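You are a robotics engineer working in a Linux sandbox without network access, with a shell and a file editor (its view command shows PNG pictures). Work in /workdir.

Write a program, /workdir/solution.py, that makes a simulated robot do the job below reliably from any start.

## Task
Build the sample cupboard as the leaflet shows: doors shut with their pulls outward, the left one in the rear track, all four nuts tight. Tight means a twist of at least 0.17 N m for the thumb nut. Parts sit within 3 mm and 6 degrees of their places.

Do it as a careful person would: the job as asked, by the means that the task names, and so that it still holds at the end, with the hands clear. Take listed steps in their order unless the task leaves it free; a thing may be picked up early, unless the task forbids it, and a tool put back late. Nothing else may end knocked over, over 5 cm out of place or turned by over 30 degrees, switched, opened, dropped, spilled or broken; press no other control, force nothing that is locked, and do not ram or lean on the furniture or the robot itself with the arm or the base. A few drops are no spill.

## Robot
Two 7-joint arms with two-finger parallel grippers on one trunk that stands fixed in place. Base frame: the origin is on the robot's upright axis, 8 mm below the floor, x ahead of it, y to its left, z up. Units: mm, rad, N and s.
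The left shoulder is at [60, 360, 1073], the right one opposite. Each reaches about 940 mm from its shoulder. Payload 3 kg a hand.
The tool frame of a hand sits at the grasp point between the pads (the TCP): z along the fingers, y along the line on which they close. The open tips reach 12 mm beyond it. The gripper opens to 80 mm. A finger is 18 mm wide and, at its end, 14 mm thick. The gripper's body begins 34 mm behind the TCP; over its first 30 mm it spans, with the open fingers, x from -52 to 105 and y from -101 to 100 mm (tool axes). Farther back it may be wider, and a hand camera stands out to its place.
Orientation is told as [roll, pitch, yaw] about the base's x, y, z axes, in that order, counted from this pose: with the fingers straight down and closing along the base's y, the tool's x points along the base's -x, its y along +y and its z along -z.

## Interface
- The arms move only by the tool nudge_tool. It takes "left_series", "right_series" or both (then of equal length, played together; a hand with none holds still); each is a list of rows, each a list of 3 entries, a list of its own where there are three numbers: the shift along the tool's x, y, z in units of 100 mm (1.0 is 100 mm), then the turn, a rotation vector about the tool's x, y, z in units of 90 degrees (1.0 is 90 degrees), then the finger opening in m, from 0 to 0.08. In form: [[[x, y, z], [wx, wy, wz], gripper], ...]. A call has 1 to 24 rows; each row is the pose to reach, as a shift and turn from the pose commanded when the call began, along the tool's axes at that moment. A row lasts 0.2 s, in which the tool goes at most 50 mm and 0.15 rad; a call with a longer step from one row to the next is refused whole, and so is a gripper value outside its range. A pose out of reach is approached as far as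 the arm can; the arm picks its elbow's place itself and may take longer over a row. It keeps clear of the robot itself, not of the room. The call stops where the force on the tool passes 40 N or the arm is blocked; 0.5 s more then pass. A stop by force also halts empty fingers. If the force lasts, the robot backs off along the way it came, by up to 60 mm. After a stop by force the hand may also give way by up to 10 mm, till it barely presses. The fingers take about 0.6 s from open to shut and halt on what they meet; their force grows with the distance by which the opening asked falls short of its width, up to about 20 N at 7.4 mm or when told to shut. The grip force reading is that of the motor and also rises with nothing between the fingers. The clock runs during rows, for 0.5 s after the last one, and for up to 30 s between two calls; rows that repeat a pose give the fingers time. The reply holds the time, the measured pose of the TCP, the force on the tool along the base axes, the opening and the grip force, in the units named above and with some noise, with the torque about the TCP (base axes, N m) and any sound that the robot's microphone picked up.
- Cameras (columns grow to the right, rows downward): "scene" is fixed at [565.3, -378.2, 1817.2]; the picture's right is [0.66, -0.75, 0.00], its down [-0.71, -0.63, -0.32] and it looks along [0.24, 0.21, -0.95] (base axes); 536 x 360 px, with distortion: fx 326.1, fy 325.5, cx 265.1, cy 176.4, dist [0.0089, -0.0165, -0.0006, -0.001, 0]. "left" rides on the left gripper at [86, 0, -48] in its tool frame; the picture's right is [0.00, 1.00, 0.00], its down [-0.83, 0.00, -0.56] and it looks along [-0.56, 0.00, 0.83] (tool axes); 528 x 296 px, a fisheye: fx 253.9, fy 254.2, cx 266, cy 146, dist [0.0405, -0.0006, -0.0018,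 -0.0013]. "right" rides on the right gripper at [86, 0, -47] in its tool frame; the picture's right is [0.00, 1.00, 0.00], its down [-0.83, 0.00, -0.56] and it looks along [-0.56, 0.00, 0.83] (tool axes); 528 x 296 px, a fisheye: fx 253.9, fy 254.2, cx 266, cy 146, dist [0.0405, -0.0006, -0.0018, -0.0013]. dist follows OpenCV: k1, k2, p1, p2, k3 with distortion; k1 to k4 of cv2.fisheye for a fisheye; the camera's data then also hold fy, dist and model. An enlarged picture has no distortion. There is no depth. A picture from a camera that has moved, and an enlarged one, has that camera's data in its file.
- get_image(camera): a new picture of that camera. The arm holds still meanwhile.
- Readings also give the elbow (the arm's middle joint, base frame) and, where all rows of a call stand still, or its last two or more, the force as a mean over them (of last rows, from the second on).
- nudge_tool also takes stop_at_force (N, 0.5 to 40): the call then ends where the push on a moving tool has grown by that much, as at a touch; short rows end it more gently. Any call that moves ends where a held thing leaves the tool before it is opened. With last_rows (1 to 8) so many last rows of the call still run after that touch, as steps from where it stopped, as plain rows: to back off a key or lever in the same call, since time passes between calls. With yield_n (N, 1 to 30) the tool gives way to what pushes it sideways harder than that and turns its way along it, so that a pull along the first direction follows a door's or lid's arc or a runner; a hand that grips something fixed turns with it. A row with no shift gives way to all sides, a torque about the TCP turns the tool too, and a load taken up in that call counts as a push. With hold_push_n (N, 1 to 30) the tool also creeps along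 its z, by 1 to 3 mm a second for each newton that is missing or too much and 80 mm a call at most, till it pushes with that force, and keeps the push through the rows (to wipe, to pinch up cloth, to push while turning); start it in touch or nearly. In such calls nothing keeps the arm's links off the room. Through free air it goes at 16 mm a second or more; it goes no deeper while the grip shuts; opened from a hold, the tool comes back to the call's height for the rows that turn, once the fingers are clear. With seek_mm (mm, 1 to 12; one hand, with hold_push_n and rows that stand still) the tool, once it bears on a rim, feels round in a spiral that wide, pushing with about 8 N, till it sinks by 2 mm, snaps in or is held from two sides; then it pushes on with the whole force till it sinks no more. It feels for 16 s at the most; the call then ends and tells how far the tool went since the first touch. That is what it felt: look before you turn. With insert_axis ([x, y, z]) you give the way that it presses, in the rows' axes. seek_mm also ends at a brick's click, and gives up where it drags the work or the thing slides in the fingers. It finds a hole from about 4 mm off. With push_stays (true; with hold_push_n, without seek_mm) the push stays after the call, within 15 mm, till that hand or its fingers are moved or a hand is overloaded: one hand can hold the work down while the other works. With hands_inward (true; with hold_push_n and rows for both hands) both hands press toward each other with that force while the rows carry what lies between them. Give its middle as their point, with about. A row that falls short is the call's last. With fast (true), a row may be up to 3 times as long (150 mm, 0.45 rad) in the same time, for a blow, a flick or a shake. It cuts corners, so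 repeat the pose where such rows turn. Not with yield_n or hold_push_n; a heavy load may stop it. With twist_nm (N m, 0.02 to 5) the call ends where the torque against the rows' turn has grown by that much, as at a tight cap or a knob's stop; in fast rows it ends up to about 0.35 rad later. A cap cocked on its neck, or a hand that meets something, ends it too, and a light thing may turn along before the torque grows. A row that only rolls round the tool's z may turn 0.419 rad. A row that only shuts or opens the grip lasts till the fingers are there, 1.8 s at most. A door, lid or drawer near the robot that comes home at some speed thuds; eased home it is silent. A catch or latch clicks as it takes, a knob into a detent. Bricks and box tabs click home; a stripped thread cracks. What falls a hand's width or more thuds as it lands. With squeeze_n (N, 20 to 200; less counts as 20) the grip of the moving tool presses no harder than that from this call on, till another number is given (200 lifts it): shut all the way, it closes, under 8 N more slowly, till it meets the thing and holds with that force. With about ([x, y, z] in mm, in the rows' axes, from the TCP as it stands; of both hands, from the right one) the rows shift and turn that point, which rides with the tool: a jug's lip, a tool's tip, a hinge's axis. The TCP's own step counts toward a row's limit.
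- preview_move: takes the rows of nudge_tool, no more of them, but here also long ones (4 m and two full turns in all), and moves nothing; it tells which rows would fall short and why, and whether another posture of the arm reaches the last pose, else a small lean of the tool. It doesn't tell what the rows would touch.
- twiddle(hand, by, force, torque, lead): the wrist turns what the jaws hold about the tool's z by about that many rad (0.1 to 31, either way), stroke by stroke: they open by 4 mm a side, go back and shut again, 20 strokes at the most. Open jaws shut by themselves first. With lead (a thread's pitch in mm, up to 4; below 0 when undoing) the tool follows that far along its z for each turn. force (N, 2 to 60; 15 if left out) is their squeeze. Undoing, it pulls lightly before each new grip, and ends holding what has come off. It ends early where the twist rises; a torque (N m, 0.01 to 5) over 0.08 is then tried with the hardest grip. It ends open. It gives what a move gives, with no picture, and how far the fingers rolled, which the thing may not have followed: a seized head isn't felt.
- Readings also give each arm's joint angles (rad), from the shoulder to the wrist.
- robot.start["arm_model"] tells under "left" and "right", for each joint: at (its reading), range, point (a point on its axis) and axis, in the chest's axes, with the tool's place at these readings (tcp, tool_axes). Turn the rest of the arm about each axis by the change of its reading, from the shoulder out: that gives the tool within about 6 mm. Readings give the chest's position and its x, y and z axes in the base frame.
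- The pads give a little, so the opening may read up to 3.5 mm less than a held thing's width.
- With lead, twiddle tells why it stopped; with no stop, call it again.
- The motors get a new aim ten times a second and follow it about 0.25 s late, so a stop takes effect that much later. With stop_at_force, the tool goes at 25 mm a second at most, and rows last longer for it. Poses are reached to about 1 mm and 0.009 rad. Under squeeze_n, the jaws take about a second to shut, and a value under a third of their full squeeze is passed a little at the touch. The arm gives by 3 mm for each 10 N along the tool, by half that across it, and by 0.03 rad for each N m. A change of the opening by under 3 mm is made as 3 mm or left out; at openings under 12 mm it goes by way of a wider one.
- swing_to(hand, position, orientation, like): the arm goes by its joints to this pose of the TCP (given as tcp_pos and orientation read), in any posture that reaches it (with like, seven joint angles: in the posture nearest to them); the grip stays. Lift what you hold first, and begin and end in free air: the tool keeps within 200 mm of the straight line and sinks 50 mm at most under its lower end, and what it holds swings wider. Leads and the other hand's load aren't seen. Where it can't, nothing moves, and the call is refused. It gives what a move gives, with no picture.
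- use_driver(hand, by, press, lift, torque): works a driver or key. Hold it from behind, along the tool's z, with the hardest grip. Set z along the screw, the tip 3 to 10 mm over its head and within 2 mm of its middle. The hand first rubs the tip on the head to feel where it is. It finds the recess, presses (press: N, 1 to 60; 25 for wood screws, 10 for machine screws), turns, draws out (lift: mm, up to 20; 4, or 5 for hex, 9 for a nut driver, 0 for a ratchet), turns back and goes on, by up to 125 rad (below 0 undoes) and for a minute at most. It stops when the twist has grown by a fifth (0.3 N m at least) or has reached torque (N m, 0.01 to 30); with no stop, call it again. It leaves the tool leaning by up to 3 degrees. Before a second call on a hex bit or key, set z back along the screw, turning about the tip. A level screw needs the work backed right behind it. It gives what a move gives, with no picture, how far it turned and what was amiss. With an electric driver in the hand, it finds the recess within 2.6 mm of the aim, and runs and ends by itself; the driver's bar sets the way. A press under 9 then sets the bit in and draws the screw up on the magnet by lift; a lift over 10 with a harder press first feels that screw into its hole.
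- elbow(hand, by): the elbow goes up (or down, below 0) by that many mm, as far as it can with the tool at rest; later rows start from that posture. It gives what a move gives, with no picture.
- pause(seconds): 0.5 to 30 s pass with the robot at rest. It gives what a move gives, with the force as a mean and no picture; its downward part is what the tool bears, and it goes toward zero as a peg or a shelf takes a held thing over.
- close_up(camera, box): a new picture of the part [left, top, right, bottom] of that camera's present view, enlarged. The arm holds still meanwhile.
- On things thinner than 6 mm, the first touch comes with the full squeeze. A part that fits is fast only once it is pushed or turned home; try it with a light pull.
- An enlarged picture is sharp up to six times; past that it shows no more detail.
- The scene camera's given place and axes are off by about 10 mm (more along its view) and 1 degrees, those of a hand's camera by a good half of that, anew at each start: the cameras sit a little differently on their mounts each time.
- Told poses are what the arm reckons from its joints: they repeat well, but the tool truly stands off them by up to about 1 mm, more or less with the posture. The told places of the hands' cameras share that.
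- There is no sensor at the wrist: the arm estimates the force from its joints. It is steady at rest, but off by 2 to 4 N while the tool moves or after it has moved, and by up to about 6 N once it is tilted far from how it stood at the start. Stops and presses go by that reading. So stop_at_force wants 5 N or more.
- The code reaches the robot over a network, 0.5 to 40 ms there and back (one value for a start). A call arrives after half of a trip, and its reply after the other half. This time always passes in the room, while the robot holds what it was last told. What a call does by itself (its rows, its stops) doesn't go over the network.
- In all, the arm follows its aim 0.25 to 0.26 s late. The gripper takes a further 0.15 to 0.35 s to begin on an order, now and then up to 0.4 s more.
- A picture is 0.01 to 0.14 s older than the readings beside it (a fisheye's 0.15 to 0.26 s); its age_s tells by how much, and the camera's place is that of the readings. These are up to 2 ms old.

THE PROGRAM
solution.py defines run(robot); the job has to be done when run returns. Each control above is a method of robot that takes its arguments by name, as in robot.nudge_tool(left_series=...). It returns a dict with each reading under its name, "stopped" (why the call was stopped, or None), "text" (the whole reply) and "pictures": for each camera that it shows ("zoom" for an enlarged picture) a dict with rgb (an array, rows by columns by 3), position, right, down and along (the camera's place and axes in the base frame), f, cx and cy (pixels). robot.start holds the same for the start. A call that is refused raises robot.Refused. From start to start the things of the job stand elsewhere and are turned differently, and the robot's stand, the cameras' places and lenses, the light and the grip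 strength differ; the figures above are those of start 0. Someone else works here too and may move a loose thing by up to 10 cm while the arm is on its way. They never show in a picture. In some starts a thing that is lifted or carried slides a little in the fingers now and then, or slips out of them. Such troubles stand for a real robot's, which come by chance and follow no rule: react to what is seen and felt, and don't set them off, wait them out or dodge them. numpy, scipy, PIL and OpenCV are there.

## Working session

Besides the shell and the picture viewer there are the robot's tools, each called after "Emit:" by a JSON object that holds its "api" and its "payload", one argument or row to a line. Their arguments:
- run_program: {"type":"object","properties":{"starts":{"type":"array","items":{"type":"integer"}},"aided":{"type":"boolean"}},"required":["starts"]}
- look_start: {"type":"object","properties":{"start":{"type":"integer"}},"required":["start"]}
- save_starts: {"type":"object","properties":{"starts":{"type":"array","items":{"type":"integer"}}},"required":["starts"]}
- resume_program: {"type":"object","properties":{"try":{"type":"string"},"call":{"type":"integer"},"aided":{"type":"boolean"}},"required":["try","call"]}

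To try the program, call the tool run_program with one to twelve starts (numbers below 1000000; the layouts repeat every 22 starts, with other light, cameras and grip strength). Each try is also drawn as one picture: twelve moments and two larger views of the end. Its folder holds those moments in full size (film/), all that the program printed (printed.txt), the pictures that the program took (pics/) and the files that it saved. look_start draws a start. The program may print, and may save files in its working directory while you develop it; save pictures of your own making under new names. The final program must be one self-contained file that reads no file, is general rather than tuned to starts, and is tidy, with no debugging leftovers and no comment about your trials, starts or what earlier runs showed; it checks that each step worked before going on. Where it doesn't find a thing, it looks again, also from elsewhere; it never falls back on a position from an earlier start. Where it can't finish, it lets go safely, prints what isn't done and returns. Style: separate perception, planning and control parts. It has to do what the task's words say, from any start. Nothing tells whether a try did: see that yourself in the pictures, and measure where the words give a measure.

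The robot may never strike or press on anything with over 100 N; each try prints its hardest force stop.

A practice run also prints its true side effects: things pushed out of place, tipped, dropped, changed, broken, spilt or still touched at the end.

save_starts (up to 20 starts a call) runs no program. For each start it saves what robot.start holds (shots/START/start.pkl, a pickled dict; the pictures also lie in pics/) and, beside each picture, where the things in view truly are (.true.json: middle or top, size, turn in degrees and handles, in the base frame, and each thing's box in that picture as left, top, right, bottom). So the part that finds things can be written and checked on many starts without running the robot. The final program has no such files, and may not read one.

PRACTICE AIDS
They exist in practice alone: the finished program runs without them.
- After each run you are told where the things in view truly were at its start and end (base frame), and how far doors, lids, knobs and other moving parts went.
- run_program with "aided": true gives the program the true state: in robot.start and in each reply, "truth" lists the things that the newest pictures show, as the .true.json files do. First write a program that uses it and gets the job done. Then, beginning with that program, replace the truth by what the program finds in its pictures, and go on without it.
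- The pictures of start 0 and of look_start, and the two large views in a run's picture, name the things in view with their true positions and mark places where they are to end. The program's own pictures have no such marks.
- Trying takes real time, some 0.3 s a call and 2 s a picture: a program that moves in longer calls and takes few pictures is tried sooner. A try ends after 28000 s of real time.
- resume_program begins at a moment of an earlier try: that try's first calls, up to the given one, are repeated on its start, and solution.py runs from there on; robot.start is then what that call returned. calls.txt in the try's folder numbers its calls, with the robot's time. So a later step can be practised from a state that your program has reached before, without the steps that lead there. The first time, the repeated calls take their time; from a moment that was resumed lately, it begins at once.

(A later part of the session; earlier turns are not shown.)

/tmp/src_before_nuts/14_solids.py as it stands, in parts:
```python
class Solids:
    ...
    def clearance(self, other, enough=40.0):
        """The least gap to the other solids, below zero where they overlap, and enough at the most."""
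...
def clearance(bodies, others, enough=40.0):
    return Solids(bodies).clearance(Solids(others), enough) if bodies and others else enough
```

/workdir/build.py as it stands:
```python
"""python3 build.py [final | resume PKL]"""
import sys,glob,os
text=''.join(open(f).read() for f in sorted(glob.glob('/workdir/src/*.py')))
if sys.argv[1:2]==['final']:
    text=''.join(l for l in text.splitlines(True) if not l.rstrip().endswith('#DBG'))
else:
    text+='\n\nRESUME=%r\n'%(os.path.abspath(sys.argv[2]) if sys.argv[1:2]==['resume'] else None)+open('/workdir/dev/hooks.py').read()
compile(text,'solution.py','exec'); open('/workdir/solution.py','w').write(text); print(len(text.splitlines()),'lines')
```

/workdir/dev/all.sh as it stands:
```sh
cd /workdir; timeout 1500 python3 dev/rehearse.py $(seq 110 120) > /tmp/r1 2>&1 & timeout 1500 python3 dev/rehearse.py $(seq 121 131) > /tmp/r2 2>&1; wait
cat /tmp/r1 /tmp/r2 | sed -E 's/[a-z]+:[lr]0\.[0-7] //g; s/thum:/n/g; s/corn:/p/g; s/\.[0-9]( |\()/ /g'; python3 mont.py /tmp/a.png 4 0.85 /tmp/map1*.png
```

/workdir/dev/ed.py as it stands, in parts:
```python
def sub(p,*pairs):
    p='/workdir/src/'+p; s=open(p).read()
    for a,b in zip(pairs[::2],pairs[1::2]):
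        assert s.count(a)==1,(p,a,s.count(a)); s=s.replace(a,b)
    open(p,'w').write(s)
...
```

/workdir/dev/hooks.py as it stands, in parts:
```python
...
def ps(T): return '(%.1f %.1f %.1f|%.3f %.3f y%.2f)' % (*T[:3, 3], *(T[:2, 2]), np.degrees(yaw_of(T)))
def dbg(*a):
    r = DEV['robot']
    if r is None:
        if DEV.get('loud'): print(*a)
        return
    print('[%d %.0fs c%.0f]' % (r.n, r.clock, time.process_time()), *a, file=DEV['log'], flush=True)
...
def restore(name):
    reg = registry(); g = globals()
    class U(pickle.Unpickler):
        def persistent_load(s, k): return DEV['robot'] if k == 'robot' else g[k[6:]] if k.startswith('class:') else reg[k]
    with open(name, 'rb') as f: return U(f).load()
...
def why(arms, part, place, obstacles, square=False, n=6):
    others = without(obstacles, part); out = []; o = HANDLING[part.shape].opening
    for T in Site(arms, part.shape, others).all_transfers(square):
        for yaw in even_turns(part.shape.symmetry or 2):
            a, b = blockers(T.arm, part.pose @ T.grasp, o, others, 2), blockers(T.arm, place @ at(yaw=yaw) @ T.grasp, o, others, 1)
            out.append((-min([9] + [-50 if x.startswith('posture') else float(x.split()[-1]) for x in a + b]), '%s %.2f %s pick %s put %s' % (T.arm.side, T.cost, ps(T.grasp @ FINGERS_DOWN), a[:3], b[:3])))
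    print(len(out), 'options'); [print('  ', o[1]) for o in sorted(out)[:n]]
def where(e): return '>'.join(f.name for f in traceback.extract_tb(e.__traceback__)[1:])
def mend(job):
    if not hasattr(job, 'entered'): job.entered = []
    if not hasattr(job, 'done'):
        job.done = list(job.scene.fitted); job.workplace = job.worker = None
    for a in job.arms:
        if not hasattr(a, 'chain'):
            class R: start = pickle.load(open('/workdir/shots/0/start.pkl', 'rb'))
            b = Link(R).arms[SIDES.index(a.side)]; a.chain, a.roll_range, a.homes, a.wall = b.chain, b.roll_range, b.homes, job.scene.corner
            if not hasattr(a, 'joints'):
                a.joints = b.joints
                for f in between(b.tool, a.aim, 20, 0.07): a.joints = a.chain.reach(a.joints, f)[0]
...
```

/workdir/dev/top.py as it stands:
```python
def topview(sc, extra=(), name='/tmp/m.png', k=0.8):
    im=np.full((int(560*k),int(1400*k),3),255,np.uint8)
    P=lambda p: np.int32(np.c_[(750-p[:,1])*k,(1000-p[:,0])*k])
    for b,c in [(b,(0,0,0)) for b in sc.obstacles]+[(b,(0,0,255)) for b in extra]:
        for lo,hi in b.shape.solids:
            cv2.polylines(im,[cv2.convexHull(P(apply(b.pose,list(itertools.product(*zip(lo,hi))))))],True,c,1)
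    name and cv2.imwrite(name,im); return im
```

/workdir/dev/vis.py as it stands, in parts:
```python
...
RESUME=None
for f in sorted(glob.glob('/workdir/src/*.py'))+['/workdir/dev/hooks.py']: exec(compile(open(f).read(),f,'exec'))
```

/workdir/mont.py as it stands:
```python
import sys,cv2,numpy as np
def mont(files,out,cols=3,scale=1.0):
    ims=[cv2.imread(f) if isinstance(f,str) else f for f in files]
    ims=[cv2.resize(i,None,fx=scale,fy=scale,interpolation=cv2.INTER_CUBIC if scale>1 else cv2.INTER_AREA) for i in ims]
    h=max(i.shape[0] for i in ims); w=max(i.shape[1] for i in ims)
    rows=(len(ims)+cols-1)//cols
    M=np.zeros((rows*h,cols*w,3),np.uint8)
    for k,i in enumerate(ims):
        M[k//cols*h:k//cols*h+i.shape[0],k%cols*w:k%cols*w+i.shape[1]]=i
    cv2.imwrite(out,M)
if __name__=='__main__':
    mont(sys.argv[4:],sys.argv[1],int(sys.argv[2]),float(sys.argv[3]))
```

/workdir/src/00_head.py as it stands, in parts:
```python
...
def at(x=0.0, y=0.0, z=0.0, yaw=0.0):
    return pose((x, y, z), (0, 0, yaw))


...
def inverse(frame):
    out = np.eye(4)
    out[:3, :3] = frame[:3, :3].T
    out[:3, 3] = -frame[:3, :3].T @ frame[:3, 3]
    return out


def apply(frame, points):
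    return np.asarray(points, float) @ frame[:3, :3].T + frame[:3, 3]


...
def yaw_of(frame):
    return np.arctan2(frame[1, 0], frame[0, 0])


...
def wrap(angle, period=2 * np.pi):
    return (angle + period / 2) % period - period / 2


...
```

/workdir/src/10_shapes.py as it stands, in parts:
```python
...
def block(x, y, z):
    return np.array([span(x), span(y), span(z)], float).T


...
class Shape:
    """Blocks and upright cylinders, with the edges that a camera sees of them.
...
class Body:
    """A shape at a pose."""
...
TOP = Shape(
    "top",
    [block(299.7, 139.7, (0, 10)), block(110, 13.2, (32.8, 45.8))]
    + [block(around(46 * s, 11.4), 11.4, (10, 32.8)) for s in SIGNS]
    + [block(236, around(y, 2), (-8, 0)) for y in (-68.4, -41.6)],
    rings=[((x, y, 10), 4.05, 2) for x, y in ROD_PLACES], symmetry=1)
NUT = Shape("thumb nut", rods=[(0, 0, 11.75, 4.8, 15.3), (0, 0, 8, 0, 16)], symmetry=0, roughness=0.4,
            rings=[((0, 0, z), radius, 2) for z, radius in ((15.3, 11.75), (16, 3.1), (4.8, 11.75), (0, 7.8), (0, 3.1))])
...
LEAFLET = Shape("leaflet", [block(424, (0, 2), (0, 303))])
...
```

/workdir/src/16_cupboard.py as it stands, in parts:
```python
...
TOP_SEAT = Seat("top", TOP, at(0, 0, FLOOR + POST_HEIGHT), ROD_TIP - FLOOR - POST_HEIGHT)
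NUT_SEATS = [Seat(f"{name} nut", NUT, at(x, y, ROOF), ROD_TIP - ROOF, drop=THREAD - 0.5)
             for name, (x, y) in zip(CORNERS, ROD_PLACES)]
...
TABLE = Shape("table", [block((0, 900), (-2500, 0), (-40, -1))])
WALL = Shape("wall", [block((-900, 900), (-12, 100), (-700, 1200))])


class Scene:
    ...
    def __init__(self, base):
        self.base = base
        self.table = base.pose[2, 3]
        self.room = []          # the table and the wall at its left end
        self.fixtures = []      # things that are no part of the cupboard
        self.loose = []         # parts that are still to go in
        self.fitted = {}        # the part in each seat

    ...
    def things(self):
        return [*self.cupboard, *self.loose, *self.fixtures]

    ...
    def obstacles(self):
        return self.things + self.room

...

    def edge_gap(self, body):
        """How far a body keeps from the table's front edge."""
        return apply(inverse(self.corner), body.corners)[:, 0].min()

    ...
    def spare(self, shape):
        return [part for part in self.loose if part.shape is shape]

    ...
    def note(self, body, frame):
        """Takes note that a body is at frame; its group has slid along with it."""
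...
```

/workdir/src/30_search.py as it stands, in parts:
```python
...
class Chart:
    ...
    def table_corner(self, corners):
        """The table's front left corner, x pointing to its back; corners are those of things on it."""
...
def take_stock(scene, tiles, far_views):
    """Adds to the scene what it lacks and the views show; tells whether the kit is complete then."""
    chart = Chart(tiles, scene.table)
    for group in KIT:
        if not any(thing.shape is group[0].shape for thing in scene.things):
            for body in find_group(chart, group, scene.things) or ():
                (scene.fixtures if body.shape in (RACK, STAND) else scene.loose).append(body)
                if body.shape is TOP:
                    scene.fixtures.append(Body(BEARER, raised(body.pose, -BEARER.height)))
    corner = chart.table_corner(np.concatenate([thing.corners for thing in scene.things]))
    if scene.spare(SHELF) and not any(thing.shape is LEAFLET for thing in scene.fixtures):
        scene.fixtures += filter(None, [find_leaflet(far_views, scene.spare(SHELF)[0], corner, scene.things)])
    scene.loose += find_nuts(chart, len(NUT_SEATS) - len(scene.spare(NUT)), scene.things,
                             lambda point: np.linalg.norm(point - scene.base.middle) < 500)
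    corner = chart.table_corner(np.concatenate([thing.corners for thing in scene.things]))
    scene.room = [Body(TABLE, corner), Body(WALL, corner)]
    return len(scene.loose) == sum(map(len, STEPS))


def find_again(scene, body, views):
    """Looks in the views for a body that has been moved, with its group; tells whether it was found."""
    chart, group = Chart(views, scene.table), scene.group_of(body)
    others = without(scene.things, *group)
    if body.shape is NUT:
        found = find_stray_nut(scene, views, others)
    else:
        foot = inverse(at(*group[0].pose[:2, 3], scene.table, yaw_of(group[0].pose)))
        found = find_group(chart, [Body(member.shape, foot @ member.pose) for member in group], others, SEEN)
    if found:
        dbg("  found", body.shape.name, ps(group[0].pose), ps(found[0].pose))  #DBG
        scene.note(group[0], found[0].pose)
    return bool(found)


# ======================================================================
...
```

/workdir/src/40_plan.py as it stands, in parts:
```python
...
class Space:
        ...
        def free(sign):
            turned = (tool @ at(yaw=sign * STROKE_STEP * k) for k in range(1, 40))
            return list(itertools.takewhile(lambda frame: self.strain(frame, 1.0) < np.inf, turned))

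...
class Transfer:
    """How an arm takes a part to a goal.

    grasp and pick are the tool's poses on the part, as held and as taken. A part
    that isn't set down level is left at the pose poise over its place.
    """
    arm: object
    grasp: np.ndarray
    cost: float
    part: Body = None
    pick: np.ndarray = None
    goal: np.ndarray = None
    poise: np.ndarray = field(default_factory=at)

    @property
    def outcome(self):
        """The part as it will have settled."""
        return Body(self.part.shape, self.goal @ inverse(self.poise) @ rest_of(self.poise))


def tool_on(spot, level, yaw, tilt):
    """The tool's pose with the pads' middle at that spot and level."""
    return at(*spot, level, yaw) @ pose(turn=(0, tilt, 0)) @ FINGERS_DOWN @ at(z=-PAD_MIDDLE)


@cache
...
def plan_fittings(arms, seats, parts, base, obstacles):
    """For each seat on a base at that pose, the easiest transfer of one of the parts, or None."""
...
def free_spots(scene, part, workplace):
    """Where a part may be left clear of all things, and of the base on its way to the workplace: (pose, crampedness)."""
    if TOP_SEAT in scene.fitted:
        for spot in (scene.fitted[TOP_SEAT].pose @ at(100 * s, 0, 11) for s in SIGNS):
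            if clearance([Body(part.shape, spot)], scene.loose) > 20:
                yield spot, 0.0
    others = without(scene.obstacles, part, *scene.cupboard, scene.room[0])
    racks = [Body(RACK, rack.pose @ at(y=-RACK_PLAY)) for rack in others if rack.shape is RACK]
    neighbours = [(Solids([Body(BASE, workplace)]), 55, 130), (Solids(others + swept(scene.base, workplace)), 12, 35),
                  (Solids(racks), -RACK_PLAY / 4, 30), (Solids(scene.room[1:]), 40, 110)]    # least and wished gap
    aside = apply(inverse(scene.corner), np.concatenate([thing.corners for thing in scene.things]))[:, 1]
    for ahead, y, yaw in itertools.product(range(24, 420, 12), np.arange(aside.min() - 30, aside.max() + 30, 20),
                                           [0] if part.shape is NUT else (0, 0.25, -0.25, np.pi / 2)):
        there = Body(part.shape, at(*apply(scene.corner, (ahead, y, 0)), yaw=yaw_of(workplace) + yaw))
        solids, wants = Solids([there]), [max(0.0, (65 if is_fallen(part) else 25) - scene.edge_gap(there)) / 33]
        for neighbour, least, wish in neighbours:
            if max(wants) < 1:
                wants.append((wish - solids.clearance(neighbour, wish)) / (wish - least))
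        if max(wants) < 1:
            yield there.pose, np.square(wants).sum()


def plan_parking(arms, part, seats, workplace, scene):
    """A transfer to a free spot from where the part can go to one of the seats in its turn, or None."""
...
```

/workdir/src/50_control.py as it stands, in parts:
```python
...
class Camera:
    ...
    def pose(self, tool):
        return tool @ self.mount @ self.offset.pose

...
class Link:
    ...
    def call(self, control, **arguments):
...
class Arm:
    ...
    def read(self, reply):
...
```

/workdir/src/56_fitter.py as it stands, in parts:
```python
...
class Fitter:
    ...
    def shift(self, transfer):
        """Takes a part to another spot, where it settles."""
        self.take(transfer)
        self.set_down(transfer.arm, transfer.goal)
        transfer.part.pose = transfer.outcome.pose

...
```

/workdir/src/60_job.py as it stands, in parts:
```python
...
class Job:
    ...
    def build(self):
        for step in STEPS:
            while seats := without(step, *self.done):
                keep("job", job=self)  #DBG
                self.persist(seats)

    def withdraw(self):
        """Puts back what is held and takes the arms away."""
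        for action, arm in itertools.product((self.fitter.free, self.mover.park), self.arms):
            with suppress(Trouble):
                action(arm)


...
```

```bash
cd /workdir && cat dev/ed.py && grep -n "room\[" src/*.py | cut -c1-150 && python3 - <<'E'
exec(open('/workdir/dev/ed.py').read())
sub('16_cupboard.py','''WALL = Shape("wall", [block((-900, 900), (-12, 100), (-700, 1200))])
''','''WALL = Shape("wall", [block((-900, 900), (-12, 100), (-700, 1200))])
CLUTTER = Shape("clutter", [block((0, 900), (-900, -35), (0, 60))])
''','''        self.room = []          # the table and the wall at its left end
''','''        self.room = []          # the table, the wall at its left end and whatever lies right of the kit
''','''    def edge_gap(self, body):''','''    @property
    def extent(self):
        """The corners of all the things."""
        return np.concatenate([thing.corners for thing in self.things])

    def furnish(self, corner):
        """Sets up the room round the kit; to the right of it, the table isn't known to be free."""
        right = apply(inverse(corner), self.extent)[:, 1].min()
        self.room = [Body(TABLE, corner), Body(WALL, corner), Body(CLUTTER, corner @ at(y=right))]

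    def edge_gap(self, body):''')
sub('30_search.py','''    corner = chart.table_corner(np.concatenate([thing.corners for thing in scene.things]))
    if scene.spare''','''    corner = chart.table_corner(scene.extent)
    if scene.spare''','''    corner = chart.table_corner(np.concatenate([thing.corners for thing in scene.things]))
    scene.room = [Body(TABLE, corner), Body(WALL, corner)]
''','''    scene.furnish(chart.table_corner(scene.extent))
''','''        scene.note(group[0], found[0].pose)
''','''        scene.note(group[0], found[0].pose)
        if clearance(group, scene.room[2:]) < 30:
            scene.furnish(scene.corner)
''')
sub('40_plan.py','''np.concatenate([thing.corners for thing in scene.things]))[:, 1]''','''scene.extent)[:, 1]''')
E
python3 - <<'E'
s=open('/workdir/dev/hooks.py').read()
s=s.replace("def mend(job):\n","def mend(job):\n    if len(job.scene.room) < 3: job.scene.furnish(job.scene.corner)\n")
open('/workdir/dev/hooks.py','w').write(s)
E
cat dev/rehearse.py; ls runs | tr '\n' ' '
```

```text
def sub(p,*pairs):
    p='/workdir/src/'+p; s=open(p).read()
    for a,b in zip(pairs[::2],pairs[1::2]):
        assert s.count(a)==1,(p,a,s.count(a)); s=s.replace(a,b)
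    open(p,'w').write(s)
def cut(p,start,new,end=None):
    p='/workdir/src/'+p; s=open(p).read(); i=s.index(start); j=s.index(end,i+1) if end else len(s)
    open(p,'w').write(s[:i]+new+s[j:])
src/16_cupboard.py:105:        return self.room[0].pose
src/16_cupboard.py:122:                         for spot in spots if self.room[0].spans(spot)])
src/30_search.py:248:    for floor in [scene.room[0], *(thing for thing in others if thing.shape in (TOP, BASE, SHELF, RACK))]:
src/40_plan.py:474:    others = without(scene.obstacles, base, *movable, *scene.room[:1])
src/40_plan.py:506:    others = without(scene.obstacles, part, *scene.cupboard, scene.room[0])
src/40_plan.py:509:                  (Solids(racks), -RACK_PLAY / 4, 30), (Solids(scene.room[1:]), 40, 110)]    # least and wished gap
"""kinematic rehearsal of the plan with a fake robot"""
exec(open('/workdir/dev/vis.py').read())
ROWS=[0]
ST=dict(sw=0,wall=999,stray=0,tw=0)
def follow(s,frames,**k):
    ROWS[0]+=len(frames)+2.5
    if 'twist_nm' in k:
        ST['tw']+=1
        if ST['tw']%3!=1: return False
        if len(frames)<19: OUT.append('stroke%d'%len(frames))
    for a,b in zip([s.aim]+list(frames),frames):
        d=distance(a,b); assert d[0]<50 and d[1]<(0.15 if d[0]>1e-3 else 0.41),d
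        if Posture(s,b).stretch>FULL_STRETCH+3 or abs(Posture(s,a).roll-Posture(s,b).roll)>1: print('   !! posture',s.side,ps(b),Posture(s,b).stretch,Posture(s,a).roll,Posture(s,b).roll)
        for f in between(a,b,23,0.075): s.joints,e=s.chain.reach(s.joints,f)
        ST['wall']=min(ST['wall'],int(s.wall_gap(e))); ST['stray']=max(ST['stray'],int(np.linalg.norm(e-Posture(s,b).elbow)))
        if s.wall_gap(e)<125: dbg('wall',int(s.wall_gap(e)),int(s.wall_gap(Posture(s,b).elbow)),ps(b),[f.name for f in traceback.extract_stack()[-6:-1]])
        if not s.chain.allows(s.joints) and 'LIMIT' not in OUT[-1:]: OUT.append('LIMIT'); dbg('limit',s.side,s.joints)
    s.aim=frames[-1]; s.stands_at(s.aim); s.gap=s.opening if s.opening else TH[0]; return True
TH=[8]; Arm.follow=follow; Arm.rest=lambda s:None; Arm.exact_tool=lambda s:s.tool; Arm.look=lambda s,*a,**k:[]
def meas(s,part,views): TH[0]=HANDLING[part.shape].thickness
measure_fitted=lambda scene,part,views:part.pose; Scout.measure=meas; measure_held=lambda *a:1; facing_evidence=lambda *a:30
def call(s,c,**k):
    if c=='swing_to': s.arms[SIDES.index(k['hand'])].joints=np.array(k['like']); ST['sw']+=1
    if c=='twiddle' and k['by']<7: OUT.append('by%.1f'%k['by'])
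    return dict(stopped='torque' if c=='twiddle' else None)
Link.call=call
OUT=[]; DEPTH=[]
def dbg(*a):
    if DEV.get('loud'): print('%.0f'%(time.time()-t),*a)
    if a[0] in('SHORT','TROUBLE'): OUT.append(' '.join(map(str,a[:2])))
    if a[0]=='take': OUT.append('%s:%s%.1f'%(a[1].split()[0][:4],a[2][0],a[3])); DEPTH.append(a[1][:2]+str(a[5]))
    if a[0]=="  facing" and len(a)>2: OUT.append(str(np.int32(a[2])).replace(" ",","))
def chart_image(scene,ghost=()):
    im=np.full((260,480,3),255,np.uint8); k=0.3; P=lambda p:(int(240-p[1]*k),int(260-(p[0]-280)*k))
    for bodies,col in ((ghost,(200,200,200)),(scene.things+scene.room[:1],(0,0,0))):
        for b in bodies: cv2.polylines(im,[cv2.convexHull(np.array([P(p) for p in b.corners]))],True,col,1)
    for sy in (360,-360): cv2.circle(im,P((60,sy)),int(780*k),(200,200,255),1)
    return im
if __name__=='__main__':
  DEV['loud']='-v' in sys.argv
  for S in [a for a in sys.argv[1:] if a!='-v']:
    if S.isdigit(): scene,link=restore(f'/tmp/S{S}.pkl'); job=Job(link,scene)
    else: job=restore(S)['job']; scene=job.scene
    for a in job.arms: a.homes=[a.before_shoulder(250,i,110) for i in (80,-30,-150)]
    mend(job); t=time.time(); OUT.clear(); DEPTH.clear(); ST.update(sw=0,wall=999,stray=0); ROWS[0]=0; ghost=[Body(b.shape,b.pose) for b in scene.things]
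    try:
        try:
            if not scene.fitted: job.make_room()
        finally: cv2.imwrite('/tmp/map%s.png'%(S if S.isdigit() else ''),chart_image(scene,ghost)); OUT.append('[%.0fs]'%(time.time()-t))
        job.build(); job.withdraw()
    except Exception as e: save(f'/tmp/F{S[-3:]}.pkl',dict(job=job)); OUT.append('TROUBLE '+str(e)+' @'+'>'.join(f.name for f in traceback.extract_tb(e.__traceback__)[2:]))
    print(S,*OUT,'shallow',*[d for d in DEPTH if d[2:]!='0'],'| %.0f s cpu, %.0f s robot'%(time.time()-t,ROWS[0]*.2),'sw %(sw)d wall %(wall)d stray %(stray)d'%ST,flush=True)
009_start110 009_start113 009_start115 009_start118 009_start119 009_start121 009_start122 009_start126 009_start128 009_start130 010_start119 011_start115 011_start118 011_start122 011_start128 012_start122 013_start122 014_start122 015_start122 016_start132 016_start133 016_start134 016_start135 016_start136 016_start137 016_start138 016_start139 016_start140 016_start141 016_start142 017_start134 018_start143 018_start144 018_start145 018_start146 018_start147 018_start148 018_start149 018_start150 018_start151 018_start152 018_start153 019_start143 020_start143 021_start143 022_start143 023_start143 024_start135 024_start137 024_start139 024_start141 024_start144 024_start145 024_start146 024_start150 024_start152 024_start153 025_start154 025_start156 026_start152 027_start152 
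```

```bash
cd /workdir && cat dev/surveys.sh; cat dev/vis.py | head -20; python3 build.py >/dev/null; python3 - <<'E'
exec(open('/workdir/dev/vis.py').read())
import glob
for r in sorted(glob.glob('runs/01[68]_*')+glob.glob('runs/024_*')):
    f=sorted(glob.glob(r+'/job_*.pkl'))
    if not f: continue
    try: sc=restore(f[0])['job'].scene
    except Exception as e: print(r,'x'); continue
    lf=[b for b in sc.fixtures if b.shape is LEAFLET]
    print(r[5:],ps(sc.corner),'leaflet',[round(np.degrees(wrap(yaw_of(b.pose)+np.pi/2-yaw_of(sc.corner))),1) for b in lf],[np.int32(apply(inverse(sc.corner),b.pose[:3,3])[:2]) for b in lf])
E
```

```text
cd /workdir; rm -f /tmp/nut?_*; R=$(cd runs; ls -d $@)
python3 dev/resurvey.py $(echo "$R" | awk 'NR%2') > /tmp/o1 2>&1 & python3 dev/resurvey.py $(echo "$R" | awk 'NR%2==0') > /tmp/o2 2>&1; wait; sort /tmp/o1 /tmp/o2
import os
os.environ['OMP_NUM_THREADS']=os.environ['OPENBLAS_NUM_THREADS']='1'
import glob
RESUME=None
for f in sorted(glob.glob('/workdir/src/*.py'))+['/workdir/dev/hooks.py']: exec(compile(open(f).read(),f,'exec'))
016_start132 (561.4 549.7 748.7|0.000 0.000 y-1.38) leaflet [np.float64(2.6)] [array([ 465, -610], dtype=int32)]
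016_start133 (563.2 586.8 739.0|0.000 0.000 y-4.81) leaflet [np.float64(6.1)] [array([ 431, -576], dtype=int32)]
016_start134 (553.0 617.6 748.3|0.000 0.000 y-1.83) leaflet [np.float64(-14.7)] [array([ 442, -677], dtype=int32)]
016_start135 (360.5 805.5 730.7|0.000 0.000 y13.29) leaflet [np.float64(4.9)] [array([ 440, -560], dtype=int32)]
016_start136 (542.1 607.4 746.7|0.000 0.000 y-10.77) leaflet [np.float64(-11.1)] [array([ 453, -724], dtype=int32)]
016_start137 (534.9 461.7 731.8|0.000 0.000 y-12.83) leaflet [np.float64(-1.2)] [array([ 436, -611], dtype=int32)]
016_start138 (322.1 717.0 749.9|0.000 0.000 y8.02) leaflet [np.float64(-7.0)] [array([ 420, -629], dtype=int32)]
016_start139 (289.0 648.1 742.5|0.000 0.000 y13.06) leaflet [np.float64(-10.5)] [array([ 444, -683], dtype=int32)]
016_start140 (492.3 679.5 732.1|0.000 0.000 y2.98) leaflet [np.float64(7.6)] [array([ 457, -695], dtype=int32)]
016_start141 (608.1 562.7 730.2|0.000 0.000 y-4.13) leaflet [np.float64(11.1)] [array([ 452, -606], dtype=int32)]
016_start142 (352.2 706.5 748.2|0.000 0.000 y10.31) leaflet [np.float64(8.0)] [array([ 438, -540], dtype=int32)]
018_start143 (323.0 799.9 746.5|0.000 0.000 y14.67) leaflet [np.float64(2.1)] [array([ 444, -533], dtype=int32)]
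018_start144 (672.2 528.5 730.9|0.000 0.000 y-13.52) leaflet [np.float64(-4.3)] [array([ 419, -551], dtype=int32)]
018_start145 (396.7 567.2 736.0|0.000 0.000 y-3.44) leaflet [np.float64(4.2)] [array([   96, -1126], dtype=int32)]
018_start146 (234.7 583.5 732.9|0.000 0.000 y9.63) leaflet [np.float64(0.3)] [array([ 411, -547], dtype=int32)]
018_start147 (499.8 507.3 735.2|0.000 0.000 y-6.42) leaflet [np.float64(-2.5)] [array([ 406, -642], dtype=int32)]
018_start148 (626.4 424.4 733.7|0.000 0.000 y-13.29) leaflet [np.float64(5.8)] [array([ 426, -519], dtype=int32)]
018_start149 (200.7 642.5 736.6|0.000 0.000 y13.98) leaflet [np.float64(3.7)] [array([ 465, -616], dtype=int32)]
018_start150 (497.7 654.0 738.9|0.000 0.000 y3.44) leaflet [np.float64(-4.8)] [array([ 429, -551], dtype=int32)]
018_start151 (404.8 605.4 745.3|0.000 0.000 y2.52) leaflet [np.float64(-7.4)] [array([ 430, -625], dtype=int32)]
018_start152 (502.4 701.0 737.3|0.000 0.000 y-0.69) leaflet [np.float64(-0.6)] [array([ 395, -632], dtype=int32)]
018_start153 (398.2 672.6 745.9|0.000 0.000 y3.90) leaflet [np.float64(-5.4)] [array([ 436, -662], dtype=int32)]
024_start135 (357.2 805.6 731.2|0.000 0.000 y13.06) leaflet [np.float64(5.4)] [array([ 445, -561], dtype=int32)]
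024_start137 (537.4 462.5 731.7|0.000 0.000 y-13.06) leaflet [np.float64(-0.9)] [array([ 436, -611], dtype=int32)]
024_start139 (289.0 648.1 742.3|0.000 0.000 y13.06) leaflet [np.float64(-10.7)] [array([ 444, -683], dtype=int32)]
024_start141 (605.6 562.2 730.3|0.000 0.000 y-3.90) leaflet [np.float64(11.1)] [array([ 450, -607], dtype=int32)]
024_start144 (672.2 528.5 730.8|0.000 0.000 y-13.52) leaflet [np.float64(-4.1)] [array([ 420, -551], dtype=int32)]
024_start145 (391.1 532.4 736.1|0.000 0.000 y2.06) leaflet [np.float64(-6.3)] [array([ 449, -643], dtype=int32)]
024_start146 (234.7 583.5 732.8|0.000 0.000 y9.63) leaflet [np.float64(0.3)] [array([ 411, -546], dtype=int32)]
024_start150 (497.7 654.0 738.9|0.000 0.000 y3.44) leaflet [np.float64(-4.9)] [array([ 428, -551], dtype=int32)]
024_start152 (502.4 701.0 737.3|0.000 0.000 y-0.69) leaflet [np.float64(-0.4)] [array([ 395, -632], dtype=int32)]
024_start153 (398.2 672.6 746.1|0.000 0.000 y3.90) leaflet [np.float64(-5.4)] [array([ 436, -661], dtype=int32)]
```

```bash
cd /workdir && nproc && python3 build.py resume runs/024_start152/job_0078.pkl && (nohup bash dev/all.sh > /tmp/all.out 2>&1 &)
```

```text
2
2798 lines
```

Emit:
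{"api": "resume_program", "payload": {
  "try": "024_start152",
  "call": 78,
  "aided": true
}}

```text
start 152: the program ran to its end; ended at 361 s after 197 calls; force stops 0; side effects: none; picture: runs/028_start152/film.png
truly, at the start (base frame, mm): cupboard base middle [691.0, 77.0, 822.0], turned -88.0 degrees; corner post middle [632.0, -149.0, 814.0], turned -89.0 degrees; corner post middle [692.0, -148.0, 814.0], turned -89.0 degrees; corner post middle [752.0, -148.0, 814.0], turned -89.0 degrees; corner post middle [812.0, -147.0, 814.0], turned -89.0 degrees; back panel middle [789.0, 378.0, 811.0], turned -96.0 degrees; side panel middle [652.0, 312.0, 811.0], turned -96.0 degrees; sliding door middle [673.0, 453.0, 809.0], turned -96.0 degrees; side panel middle [713.0, 306.0, 811.0], turned -96.0 degrees; sliding door middle [734.0, 446.0, 809.0], turned -96.0 degrees; divider panel middle [601.0, 368.0, 780.0], turned -96.0 degrees; lipped shelf middle [827.0, 80.0, 749.0], turned -91.0 degrees; cupboard top middle [716.0, -319.0, 770.0], turned 154.0 degrees; thumb nut middle [572.0, 185.0, 745.0], turned -89.0 degrees; thumb nut middle [579.0, 79.0, 745.0], turned -76.0 degrees; thumb nut middle [571.0, -43.0, 745.0], turned -1.0 degrees
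truly, at the end (base frame, mm): cupboard base middle [691.0, 77.0, 822.0], turned -88.0 degrees; corner post middle [632.0, -149.0, 814.0], turned -89.0 degrees; corner post middle [692.0, -148.0, 814.0], turned -89.0 degrees; corner post middle [752.0, -148.0, 814.0], turned -89.0 degrees; corner post middle [812.0, -147.0, 814.0], turned -89.0 degrees; back panel middle [789.0, 378.0, 811.0], turned -96.0 degrees; side panel middle [652.0, 312.0, 811.0], turned -96.0 degrees; sliding door middle [673.0, 453.0, 809.0], turned -96.0 degrees; side panel middle [713.0, 306.0, 811.0], turned -96.0 degrees; sliding door middle [734.0, 446.0, 809.0], turned -96.0 degrees; divider panel middle [601.0, 368.0, 780.0], turned -96.0 degrees; lipped shelf middle [827.0, 80.0, 749.0], turned -91.0 degrees; cupboard top middle [716.0, -319.0, 770.0], turned 154.0 degrees; thumb nut middle [578.0, 203.0, 749.0], turned -30.0 degrees; thumb nut middle [996.0, -320.0, 745.0], turned 123.0 degrees; thumb nut middle [541.0, -231.0, 745.0], turned 42.0 degrees
^^^
  File "<string>", line 10, in special
AttributeError: 'NoneType' object has no attribute 'arm'
```

```bash
cd /workdir && W=260 dev/d 028_start152 "TROUBLE|SLIP|SHORT|found|RESULT|aside" | head -50
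```

```text
78 aside (572.1 186.2 737.3|0.000 -0.000 y0.00) (539.5 -212.2 737.3|0.000 0.000 y46.56)
89 SLIP (570.9 185.4 769.3|-0.001 -0.003 y0.19) (571.5 185.1 738.5|0.000 -0.000 y0.00)
89 TROUBLE the thumb nut slipped out of the fingers <lambda>>make_room>put_aside>shift>take>move>follow><genexpr>>_drive>check_hold
106 found thumb nut (571.5 185.1 738.5|0.000 -0.000 y0.00) (574.5 195.0 750.1|0.483 0.875 y-95.06)
106 aside (570.1 8.4 737.3|0.000 -0.000 y-0.00) (528.0 -172.1 737.3|0.000 0.000 y-47.45)
124 aside (571.5 -41.7 737.2|-0.000 -0.000 y-0.00) (539.3 -232.2 737.3|0.000 0.000 y42.55)
140 aside (579.7 79.9 737.3|0.000 -0.000 y0.00) (779.5 -215.1 737.3|0.000 0.000 y132.55)
160 RESULT room ['(574.5 195.0 750.1|0.483 0.875 y-95.06)', '(528.0 -172.1 737.3|0.000 0.000 y-47.45)', '(539.3 -232.2 737.3|0.000 0.000 y42.55)', '(779.5 -215.1 737.3|0.000 0.000 y132.55)'] [([578.0, 203.0, 749.0], 90), ([779.0, -213.0, 745.0], 0), ([541.0, -
174 RESULT dropped (777.7 -214.2 924.7|0.004 0.000 y-89.59) [([578.0, 203.0, 749.0], 90), ([778.0, -213.0, 745.0], 0), ([541.0, -231.0, 745.0], 0)]
174 TROUBLE the thumb nut isn't where it was adv
187 found thumb nut (777.7 -214.2 737.3|-0.000 -0.000 y132.55) (777.4 -213.7 738.8|-0.000 -0.000 y-0.00)
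188 RESULT end (777.4 -213.7 738.8|-0.000 -0.000 y-0.00) [([578.0, 203.0, 749.0], 90), ([778.0, -213.0, 745.0], 0), ([541.0, -231.0, 745.0], 0)]
202 RESULT dropped (779.5 -222.2 931.6|-0.054 0.190 y-74.00) [([578.0, 203.0, 749.0], 90), ([777.0, -214.0, 745.0], 0), ([541.0, -231.0, 745.0], 0)]
202 TROUBLE the thumb nut isn't where it was adv
216 found thumb nut (779.5 -222.2 737.3|-0.000 -0.000 y-0.00) (777.3 -214.7 738.6|0.000 -0.000 y0.00)
217 RESULT end (777.3 -214.7 738.6|0.000 -0.000 y0.00) [([578.0, 203.0, 749.0], 90), ([777.0, -214.0, 745.0], 0), ([541.0, -231.0, 745.0], 0)]
231 RESULT dropped (775.9 -215.4 895.5|0.002 0.003 y-89.59) [([578.0, 203.0, 749.0], 90), ([776.0, -214.0, 745.0], 0), ([541.0, -231.0, 745.0], 0)]
231 TROUBLE the thumb nut isn't where it was adv
245 found thumb nut (775.9 -215.4 737.3|0.000 -0.000 y0.00) (776.2 -215.5 739.2|-0.000 -0.000 y0.00)
246 RESULT end (776.2 -215.5 739.2|-0.000 -0.000 y0.00) [([578.0, 203.0, 749.0], 90), ([776.0, -214.0, 745.0], 0), ([541.0, -231.0, 745.0], 0)]
260 RESULT dropped (775.0 -216.1 909.0|0.010 -0.476 y-89.70) [([578.0, 203.0, 749.0], 90), ([994.0, -307.0, 748.0], 48), ([541.0, -231.0, 745.0], 0)]
260 TROUBLE the thumb nut isn't where it was adv
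274 found thumb nut (775.0 -216.1 737.3|-0.000 -0.000 y0.00) (993.2 -319.6 739.3|-0.000 0.000 y0.00)
274 RESULT aside False
275 RESULT end (993.2 -319.6 739.3|-0.000 0.000 y0.00) [([578.0, 203.0, 749.0], 90), ([996.0, -320.0, 745.0], 0), ([541.0, -231.0, 745.0], 0)]
```

```bash
cd /workdir && dev/d 024_start150 "==" | tail -6; ls runs/024_start150/job_* | tail -5; cp dev/special.py dev/special_drop.py; cat > dev/special.py <<'E'
def nuts_true(job):
    r=job.mover.link.call('get_image',camera='scene')
    return [(t['centre'],t['tilt']) for t in r['truth'] if t['name']=='thumb nut']
def tip(job,nut,reverse):
    g=globals(); old=g['TIPPINGS']; oldf=g['is_fallen']
    if reverse: g['TIPPINGS']=((np.pi,0.8,-0.4),(0,-0.4,0.8))
    g['is_fallen']=lambda p: p is nut or oldf(p)
    try: t=plan_parking(job.arms,nut,NUT_SEATS,job.scene.base.pose,job.scene)
    finally: g['TIPPINGS']=old; g['is_fallen']=oldf
    dbg('RESULT tip',t and (ps(nut.pose),ps(t.goal)))
    job.fitter.shift(t); dbg('RESULT tipped',ps(nut.pose),nuts_true(job))
def special(job):
    sc=job.scene; true=np.array([c for c,_ in nuts_true(job)])
    nuts=[n for n in sc.spare(NUT) if np.linalg.norm(true-n.middle,axis=1).min()<10]
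    for nut,n in zip(nuts,(1,2)):
        try:
            for k in range(n): tip(job,nut,k==1)
        except Trouble as e:
            dbg('RESULT trouble',e)
            for a in job.arms: job.fitter.free(a)
    job.build(); job.withdraw()
E
```

```text
667 == right door
714 == top
769 == front left nut
943 == front right nut
1091 == rear right nut
1248 == rear left nut
runs/024_start150/job_0714.pkl
runs/024_start150/job_0769.pkl
runs/024_start150/job_0943.pkl
runs/024_start150/job_1091.pkl
runs/024_start150/job_1232.pkl
```

```bash
cd /workdir && python3 build.py resume runs/024_start150/job_0769.pkl
```

```text
2798 lines
```

Emit:
{"api": "resume_program", "payload": {
  "try": "024_start150",
  "call": 769,
  "aided": true
}}

```text
start 150: the program ran to its end; ended at 2121 s after 746 calls; force stops 0; side effects: none; picture: runs/029_start150/film.png
truly, at the start (base frame, mm): cupboard base middle [738.0, 65.0, 823.0], turned -86.0 degrees; corner post middle [692.0, -136.0, 816.0], turned -85.0 degrees; corner post middle [751.0, -131.0, 816.0], turned -85.0 degrees; corner post middle [811.0, -125.0, 816.0], turned -85.0 degrees; corner post middle [871.0, -120.0, 816.0], turned -85.0 degrees; back panel middle [831.0, 437.0, 813.0], turned -78.0 degrees; side panel middle [721.0, 332.0, 813.0], turned -78.0 degrees; sliding door middle [697.0, 472.0, 811.0], turned -78.0 degrees; side panel middle [781.0, 345.0, 813.0], turned -78.0 degrees; sliding door middle [758.0, 485.0, 811.0], turned -78.0 degrees; divider panel middle [656.0, 369.0, 782.0], turned -78.0 degrees; lipped shelf middle [877.0, 65.0, 751.0], turned -84.0 degrees; cupboard top middle [738.0, -307.0, 772.0], turned 179.0 degrees; thumb nut middle [594.0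, 66.0, 747.0], turned 92.0 degrees; thumb nut middle [576.0, -37.0, 747.0], turned -79.0 degrees; thumb nut middle [631.0, -68.0, 747.0], turned -75.0 degrees
truly, at the end (base frame, mm): cupboard base middle [614.0, 54.0, 823.0], turned -87.0 degrees; corner post middle [677.0, -78.0, 820.0], turned -87.0 degrees; corner post middle [551.0, 185.0, 820.0], turned 3.0 degrees; corner post middle [661.0, 192.0, 820.0], turned -86.0 degrees; corner post middle [567.0, -84.0, 820.0], turned 4.0 degrees; back panel middle [669.0, 57.0, 820.0], turned -87.0 degrees; side panel middle [621.0, -75.0, 820.0], turned -177.0 degrees; sliding door middle [561.0, 108.0, 820.0], turned -87.0 degrees; side panel middle [606.0, 183.0, 820.0], turned 3.0 degrees; sliding door middle [556.0, -6.0, 820.0], turned 93.0 degrees; divider panel middle [613.0, 54.0, 789.0], turned -176.0 degrees; lipped shelf middle [615.0, 53.0, 836.0], turned -87.0 degrees; cupboard top middle [614.0, 54.0, 904.0], turned -87.0 degrees; thumb nut middle [567.0, -84.0, 903.0], turned 55.0 degrees; thumb nut middle [677.0, -78.0, 903.0], turned -141.0 degrees; thumb nut middle [660.0, 192.0, 903.0], turned 90.0 degrees
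```

```bash
cd /workdir && W=260 dev/d 029_start150 "TROUBLE|SLIP|SHORT|found|RESULT|aside|==|measured|rests" | head -50; cat /tmp/all.out | cut -c1-200
```

```text
770 RESULT tip ('(612.3 -425.2 739.9|-0.003 0.001 y-40.99)', '(702.3 -353.8 748.8|0.066 -0.930 y-58.62)')
778 measured thumb nut 0.82 [0.73 -1.04 0.16 -0.03 0.01 -0.]
797 RESULT tipped (704.0 -376.8 750.6|-0.071 0.997 y92.05) [([685.0, -429.0, 747.0], 0), ([703.0, -368.0, 750.0], 90), ([652.0, -485.0, 747.0], 0)]
797 RESULT tip ('(685.1 -427.7 740.0|-0.002 0.003 y-40.99)', '(655.6 -418.9 748.8|-0.704 0.610 y-109.24)')
801 measured thumb nut 0.83 [1.73 1.15 -0.47 -0.07 0.07 0.]
816 RESULT tipped (638.2 -403.8 750.6|0.756 -0.655 y-3.31) [([649.0, -408.0, 750.0], 90), ([703.0, -368.0, 750.0], 90), ([652.0, -485.0, 747.0], 0)]
816 RESULT tip ('(638.2 -403.8 750.6|0.756 -0.655 y-3.31)', '(635.8 -411.1 750.6|0.997 0.071 y4.09)')
822 rests (645.8 -410.4 738.9|-0.000 -0.000 y-40.91) 0.54 0.84 1.6
822 measured thumb nut 0.84 [-0.35 2.72 16.89 -3044.98 0.01 0.17]
822 RESULT trouble the thumb nut lies another way than supposed
826 == front left nut
832 measured thumb nut 0.89 [-2.1 -0.05 0.22 0.04 -0.03 -0.]
985 aside (704.0 -376.8 750.6|-0.071 0.997 y92.05) (703.4 -368.4 743.7|-0.024 0.362 y93.75)
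991 rests (703.3 -366.9 738.9|0.000 -0.000 y94.09) 0.49 0.75 1.6
991 measured thumb nut 0.75 [-0.65 -0.53 16.92 -3086.89 0. 0.04]
991 TROUBLE the thumb nut lies another way than supposed advance>fill>plan>put_aside>shift>take>grasp>measure
995 aside (703.3 -359.9 751.3|0.017 -1.000 y-83.80) (703.2 -365.3 743.7|0.024 -0.362 y-86.25)
1002 rests (703.5 -369.9 739.5|-0.000 0.000 y-89.05) 0.52 0.87 1.6
1002 measured thumb nut 0.87 [-0. -0.63 1.57 -47.29 -0.01 -0.]
1017 == rear right nut
1021 measured thumb nut 0.88 [-3.22 -1.56 0.98 0.04 0. -0.]
1182 aside (652.8 -412.8 751.0|-0.689 0.725 y138.06) (651.0 -417.1 750.6|0.670 0.742 y47.91)
1186 rests (645.9 -405.6 739.2|0.000 -0.000 y133.55) 0.63 0.86 1.6
1186 measured thumb nut 0.86 [-0.4 -0.3 -2.8 31.4 0.04 0.]
1198 aside (651.0 -417.1 750.6|0.670 0.742 y47.91) (646.9 -411.4 743.7|-0.269 0.243 y137.91)
1202 rests (657.7 -409.7 738.9|0.000 0.000 y47.91) 0.47 0.76 1.6
1202 measured thumb nut 0.76 [-0.56 -1.89 2.37 -20.37 0.11 0.]
1214 == front right nut
1218 measured thumb nut 0.87 [-4.5 0.86 1. -0.04 -0.03 0.]
1349 aside (651.9 -483.5 739.9|-0.003 0.002 y49.01) (620.8 -41.9 895.1|-0.000 0.000 y-175.88)
1355 measured thumb nut 0.88 [0.33 2.08 -0.12 -0.04 0.01 0.]
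1369 == rear left nut
1375 measured thumb nut 0.82 [-2.27 -2.52 1.2 0.02 -0.02 0.]
110 shel:r3 [87s] back:l2 side:l1 shel:r2 door:l1 door:l0 [198,366,251] shallow sh4 ba8 sh4 do8 | 138 s cpu, 954 s robot sw 40 wall 130 stray 108
111 nr0 nr0 nr2 [67s] side:l1 divi:l0 shel:r1 door:l0 [152,387,252] nr0 shallow th2 th4 do8 | 126 s cpu, 927 s robot sw 63 wall 128 stray 111
112 [70s] pr0 back:l1 side:l1 divi:l1 shel:l2 door:l0 [124,397,252] nl0 shallow th2 th2 si8 sh4 do8 th2 th4 | 118 s cpu, 897 s robot sw 51 wall 139 stray 114
113 nl1 nl1 [43s] pl1 side:l0 divi:l0 door:l0 [-103,,315,,233] top:r0 nl0 shallow th2 th2 th2 si8 do8 th4 | 92 s cpu, 918 s robot sw 46 wall 247 stray 107
114 nl1 [75s] side:l1 door:l0 [158,384,252] nr1 shallow th2 th2 si8 do8 th2 th2 | 128 s cpu, 925 s robot sw 68 wall 211 stray 105
115 nr1 nr1 nr1 base:l1 [39s] door:l1 door:l1 [133,394,267] top:r0 nl2 shallow th2 th2 th2 th2 si8 do8 do8 | 87 s cpu, 941 s robot sw 50 wall 133 stray 95
116 nl1 nr0 nl1 base:r0 [55s] side:l0 divi:l0 door:l0 [103,403,252] nl1 shallow th2 th2 si8 do8 | 102 s cpu, 932 s robot sw 39 wall 219 stray 101
117 nl1 nl1 [45s] side:l0 divi:l2 door:l0 door:l1 [152,387,252] shallow th4 th2 th4 si8 do8 do8 | 98 s cpu, 916 s robot sw 61 wall 87 stray 116
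118 [68s] pl1 pr0 back:l1 side:l0 shel:l1 door:l0 [-152,,293,,229] nl0 shallow si8 do8 th2 th2 | 115 s cpu, 931 s robot sw 64 wall 189 stray 116
119 nr1 shel:r4 [72s] back:l3 side:l1 divi:l0 shel:r1 door:l0 [,97,315,238] shallow sh4 ba8 do8 th4 | 117 s cpu, 944 s robot sw 51 wall 140 stray 98
120 nl1 [62s] pl0 pr1 side:l0 divi:l0 door:l0 [131,394,252] nl0 nl1 shallow th2 co8 si8 do8 | 114 s cpu, 921 s robot sw 42 wall 157 stray 94
121 nl0 nl1 [61s] pl1 pr1 divi:l0 door:l0 TROUBLE no arm can bring the top to its place TROUBLE no arm can bring the top to its place TROUBLE no arm can bring the top to its place TROUBLE no arm can b
122 nr0 nr0 [93s] back:l1 side:l1 shel:r2 door:l0 [,70,317,228] shallow th2 th2 do8 | 151 s cpu, 923 s robot sw 54 wall 223 stray 117
123 nl1 nr0 [57s] side:r1 divi:r1 door:l0 [103,403,252] shallow th2 th2 th2 th2 si8 do8 | 112 s cpu, 927 s robot sw 59 wall 108 stray 118
124 nl1 nr1 nr0 nl1 [90s] side:l1 divi:l2 door:l0 [,91,402,254] shallow th2 th2 th2 th2 si8 do8 th2 | 139 s cpu, 959 s robot sw 44 wall 144 stray 115
125 [54s] side:r1 door:l0 [165,381,252] shallow th2 th2 th2 do8 | 104 s cpu, 917 s robot sw 52 wall 208 stray 105
126 nr0 [52s] back:l4 side:r1 side:l1 door:l0 door:l1 [141,383,258] top:r1 shallow th2 th2 ba18 si8 do8 | 103 s cpu, 932 s robot sw 39 wall 133 stray 113
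127 nl1 [45s] side:l0 side:l0 divi:l1 door:l1 [145,390,252] shallow th2 th4 th2 si8 do8 | 93 s cpu, 946 s robot sw 31 wall 161 stray 82
128 nr0 [68s] pr1 pr0 pr1 side:l0 divi:l0 shel:l2 door:l0 [,97,402,264] shallow si8 sh4 do8 th4 | 117 s cpu, 937 s robot sw 66 wall 166 stray 109
129 nl1 nr0 nr1 [59s] side:l1 divi:l1 door:l0 [,96,404,252] shallow th2 th2 th4 th2 si8 do8 | 108 s cpu, 930 s robot sw 56 wall 162 stray 119
130 nl0 [59s] pl1 pr0 side:l0 shel:l0 door:l0 [,-27,-398,,264] nl1 shallow th4 do8 | 108 s cpu, 925 s robot sw 48 wall 221 stray 116
131 nl1 [87s] pl0 side:l0 divi:l0 door:l0 [178,375,252] nr1 shallow th2 si8 do8 th4 | 140 s cpu, 937 s robot sw 43 wall 235 stray 115
```

```bash
cd /workdir && mv dev/special.py dev/special_tip.py; (python3 dev/rehearse.py -v 117 123 2>&1 | grep -E "wall|==" | grep -B1 wall | cut -c1-170 | awk '!s[$2 $5 $NF]++' | head -20) & python3 - <<'E'
exec(open('/workdir/dev/vis.py').read()); exec(open('/workdir/dev/top.py').read())
job=restore('/tmp/F121.pkl')['job']; sc=job.scene; top,=sc.spare(TOP)
print(ps(top.pose),ps(sc.base.pose))
why(job.arms,top,sc.base.pose@TOP_SEAT.pose,sc.obstacles)
topview(sc)
print(plan_fittings(job.arms,[TOP_SEAT],[top],sc.base.pose,sc.obstacles[:-1])[TOP_SEAT].cost)
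E
wait
```

```text
(838.7 -118.7 759.8|-0.002 0.001 y22.50) (655.5 216.1 746.7|0.000 0.000 y-76.50)
60 options
   left 0.00 (0.0 0.0 37.5|0.000 0.000 y0.00) pick ['posture 829 b1.27 r1.13'] put []
   left 0.00 (0.0 0.0 37.5|0.000 0.000 y180.00) pick ['posture 829 b1.27 r1.45'] put ['posture 528 b0.81 r0.03']
   left 0.14 (-0.4 0.0 37.5|-0.149 0.000 y0.00) pick ['posture 812 b1.18 r1.06'] put []
   left 0.14 (-0.4 0.0 37.5|-0.149 0.000 y180.00) pick ['posture 812 b1.18 r1.52'] put []
   left 0.14 (0.4 -0.0 37.5|0.149 -0.000 y180.00) pick ['posture 847 b1.38 r1.40'] put ['posture 544 b0.93 r-0.10']
   left 0.14 (0.4 0.0 37.5|0.149 0.000 y0.00) pick ['posture 847 b1.38 r1.19'] put []
6 wall 87 185 (314.8 278.1 1183.0|-0.006 0.021 y176.21) ['go_over', 'go', '<genexpr>', 'try_to_go', 'travel']
6 wall 89 184 (324.4 274.3 1183.0|-0.015 0.063 y168.66) ['go_over', 'go', '<genexpr>', 'try_to_go', 'travel']
6 wall 92 182 (334.1 270.4 1183.0|-0.018 0.106 y161.14) ['go_over', 'go', '<genexpr>', 'try_to_go', 'travel']
6 wall 95 181 (343.8 266.6 1183.0|-0.015 0.149 y153.68) ['go_over', 'go', '<genexpr>', 'try_to_go', 'travel']
6 wall 99 180 (353.4 262.8 1183.0|-0.006 0.191 y146.24) ['go_over', 'go', '<genexpr>', 'try_to_go', 'travel']
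6 wall 103 178 (363.1 259.0 1183.0|0.008 0.231 y138.83) ['go_over', 'go', '<genexpr>', 'try_to_go', 'travel']
6 wall 108 177 (372.7 255.1 1183.0|0.027 0.268 y131.42) ['go_over', 'go', '<genexpr>', 'try_to_go', 'travel']
6 wall 112 176 (382.4 251.3 1183.0|0.052 0.302 y124.00) ['go_over', 'go', '<genexpr>', 'try_to_go', 'travel']
6 wall 115 175 (392.1 247.5 1183.0|0.080 0.332 y116.53) ['go_over', 'go', '<genexpr>', 'try_to_go', 'travel']
6 wall 118 175 (401.7 243.7 1183.0|0.113 0.358 y108.99) ['go_over', 'go', '<genexpr>', 'try_to_go', 'travel']
6 wall 121 174 (411.4 239.8 1183.0|0.149 0.378 y101.34) ['go_over', 'go', '<genexpr>', 'try_to_go', 'travel']
6 wall 123 173 (421.1 236.0 1183.0|0.187 0.393 y93.55) ['go_over', 'go', '<genexpr>', 'try_to_go', 'travel']
--
92 == rear left nut
117 thum:l1.9 thum:l0.6 thum:l1.1 thum:l0.5 base:r0.3 [44s] corn:r0.7 corn:l0.7 corn:r0.2 corn:r0.2 back:l0.1 side:l0.8 side:l0.6 divi:l2.0 shel:l0.3 door:l0.8 door:l1.0 
7 wall 121 177 (324.9 252.2 1183.0|0.007 -0.016 y168.05) ['go_over', 'go', '<genexpr>', 'try_to_go', 'travel']
7 wall 115 178 (334.8 233.6 1183.0|0.009 -0.028 y160.10) ['go_over', 'go', '<genexpr>', 'try_to_go', 'travel']
7 wall 111 178 (344.8 215.0 1183.0|0.010 -0.040 y152.14) ['go_over', 'go', '<genexpr>', 'try_to_go', 'travel']
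7 wall 108 177 (354.7 196.5 1183.0|0.009 -0.052 y144.18) ['go_over', 'go', '<genexpr>', 'try_to_go', 'travel']
7 wall 108 177 (364.7 177.9 1183.0|0.007 -0.063 y136.23) ['go_over', 'go', '<genexpr>', 'try_to_go', 'travel']Traceback (most recent call last):
  File "<stdin>", line 6, in <module>
AttributeError: 'NoneType' object has no attribute 'cost'
```

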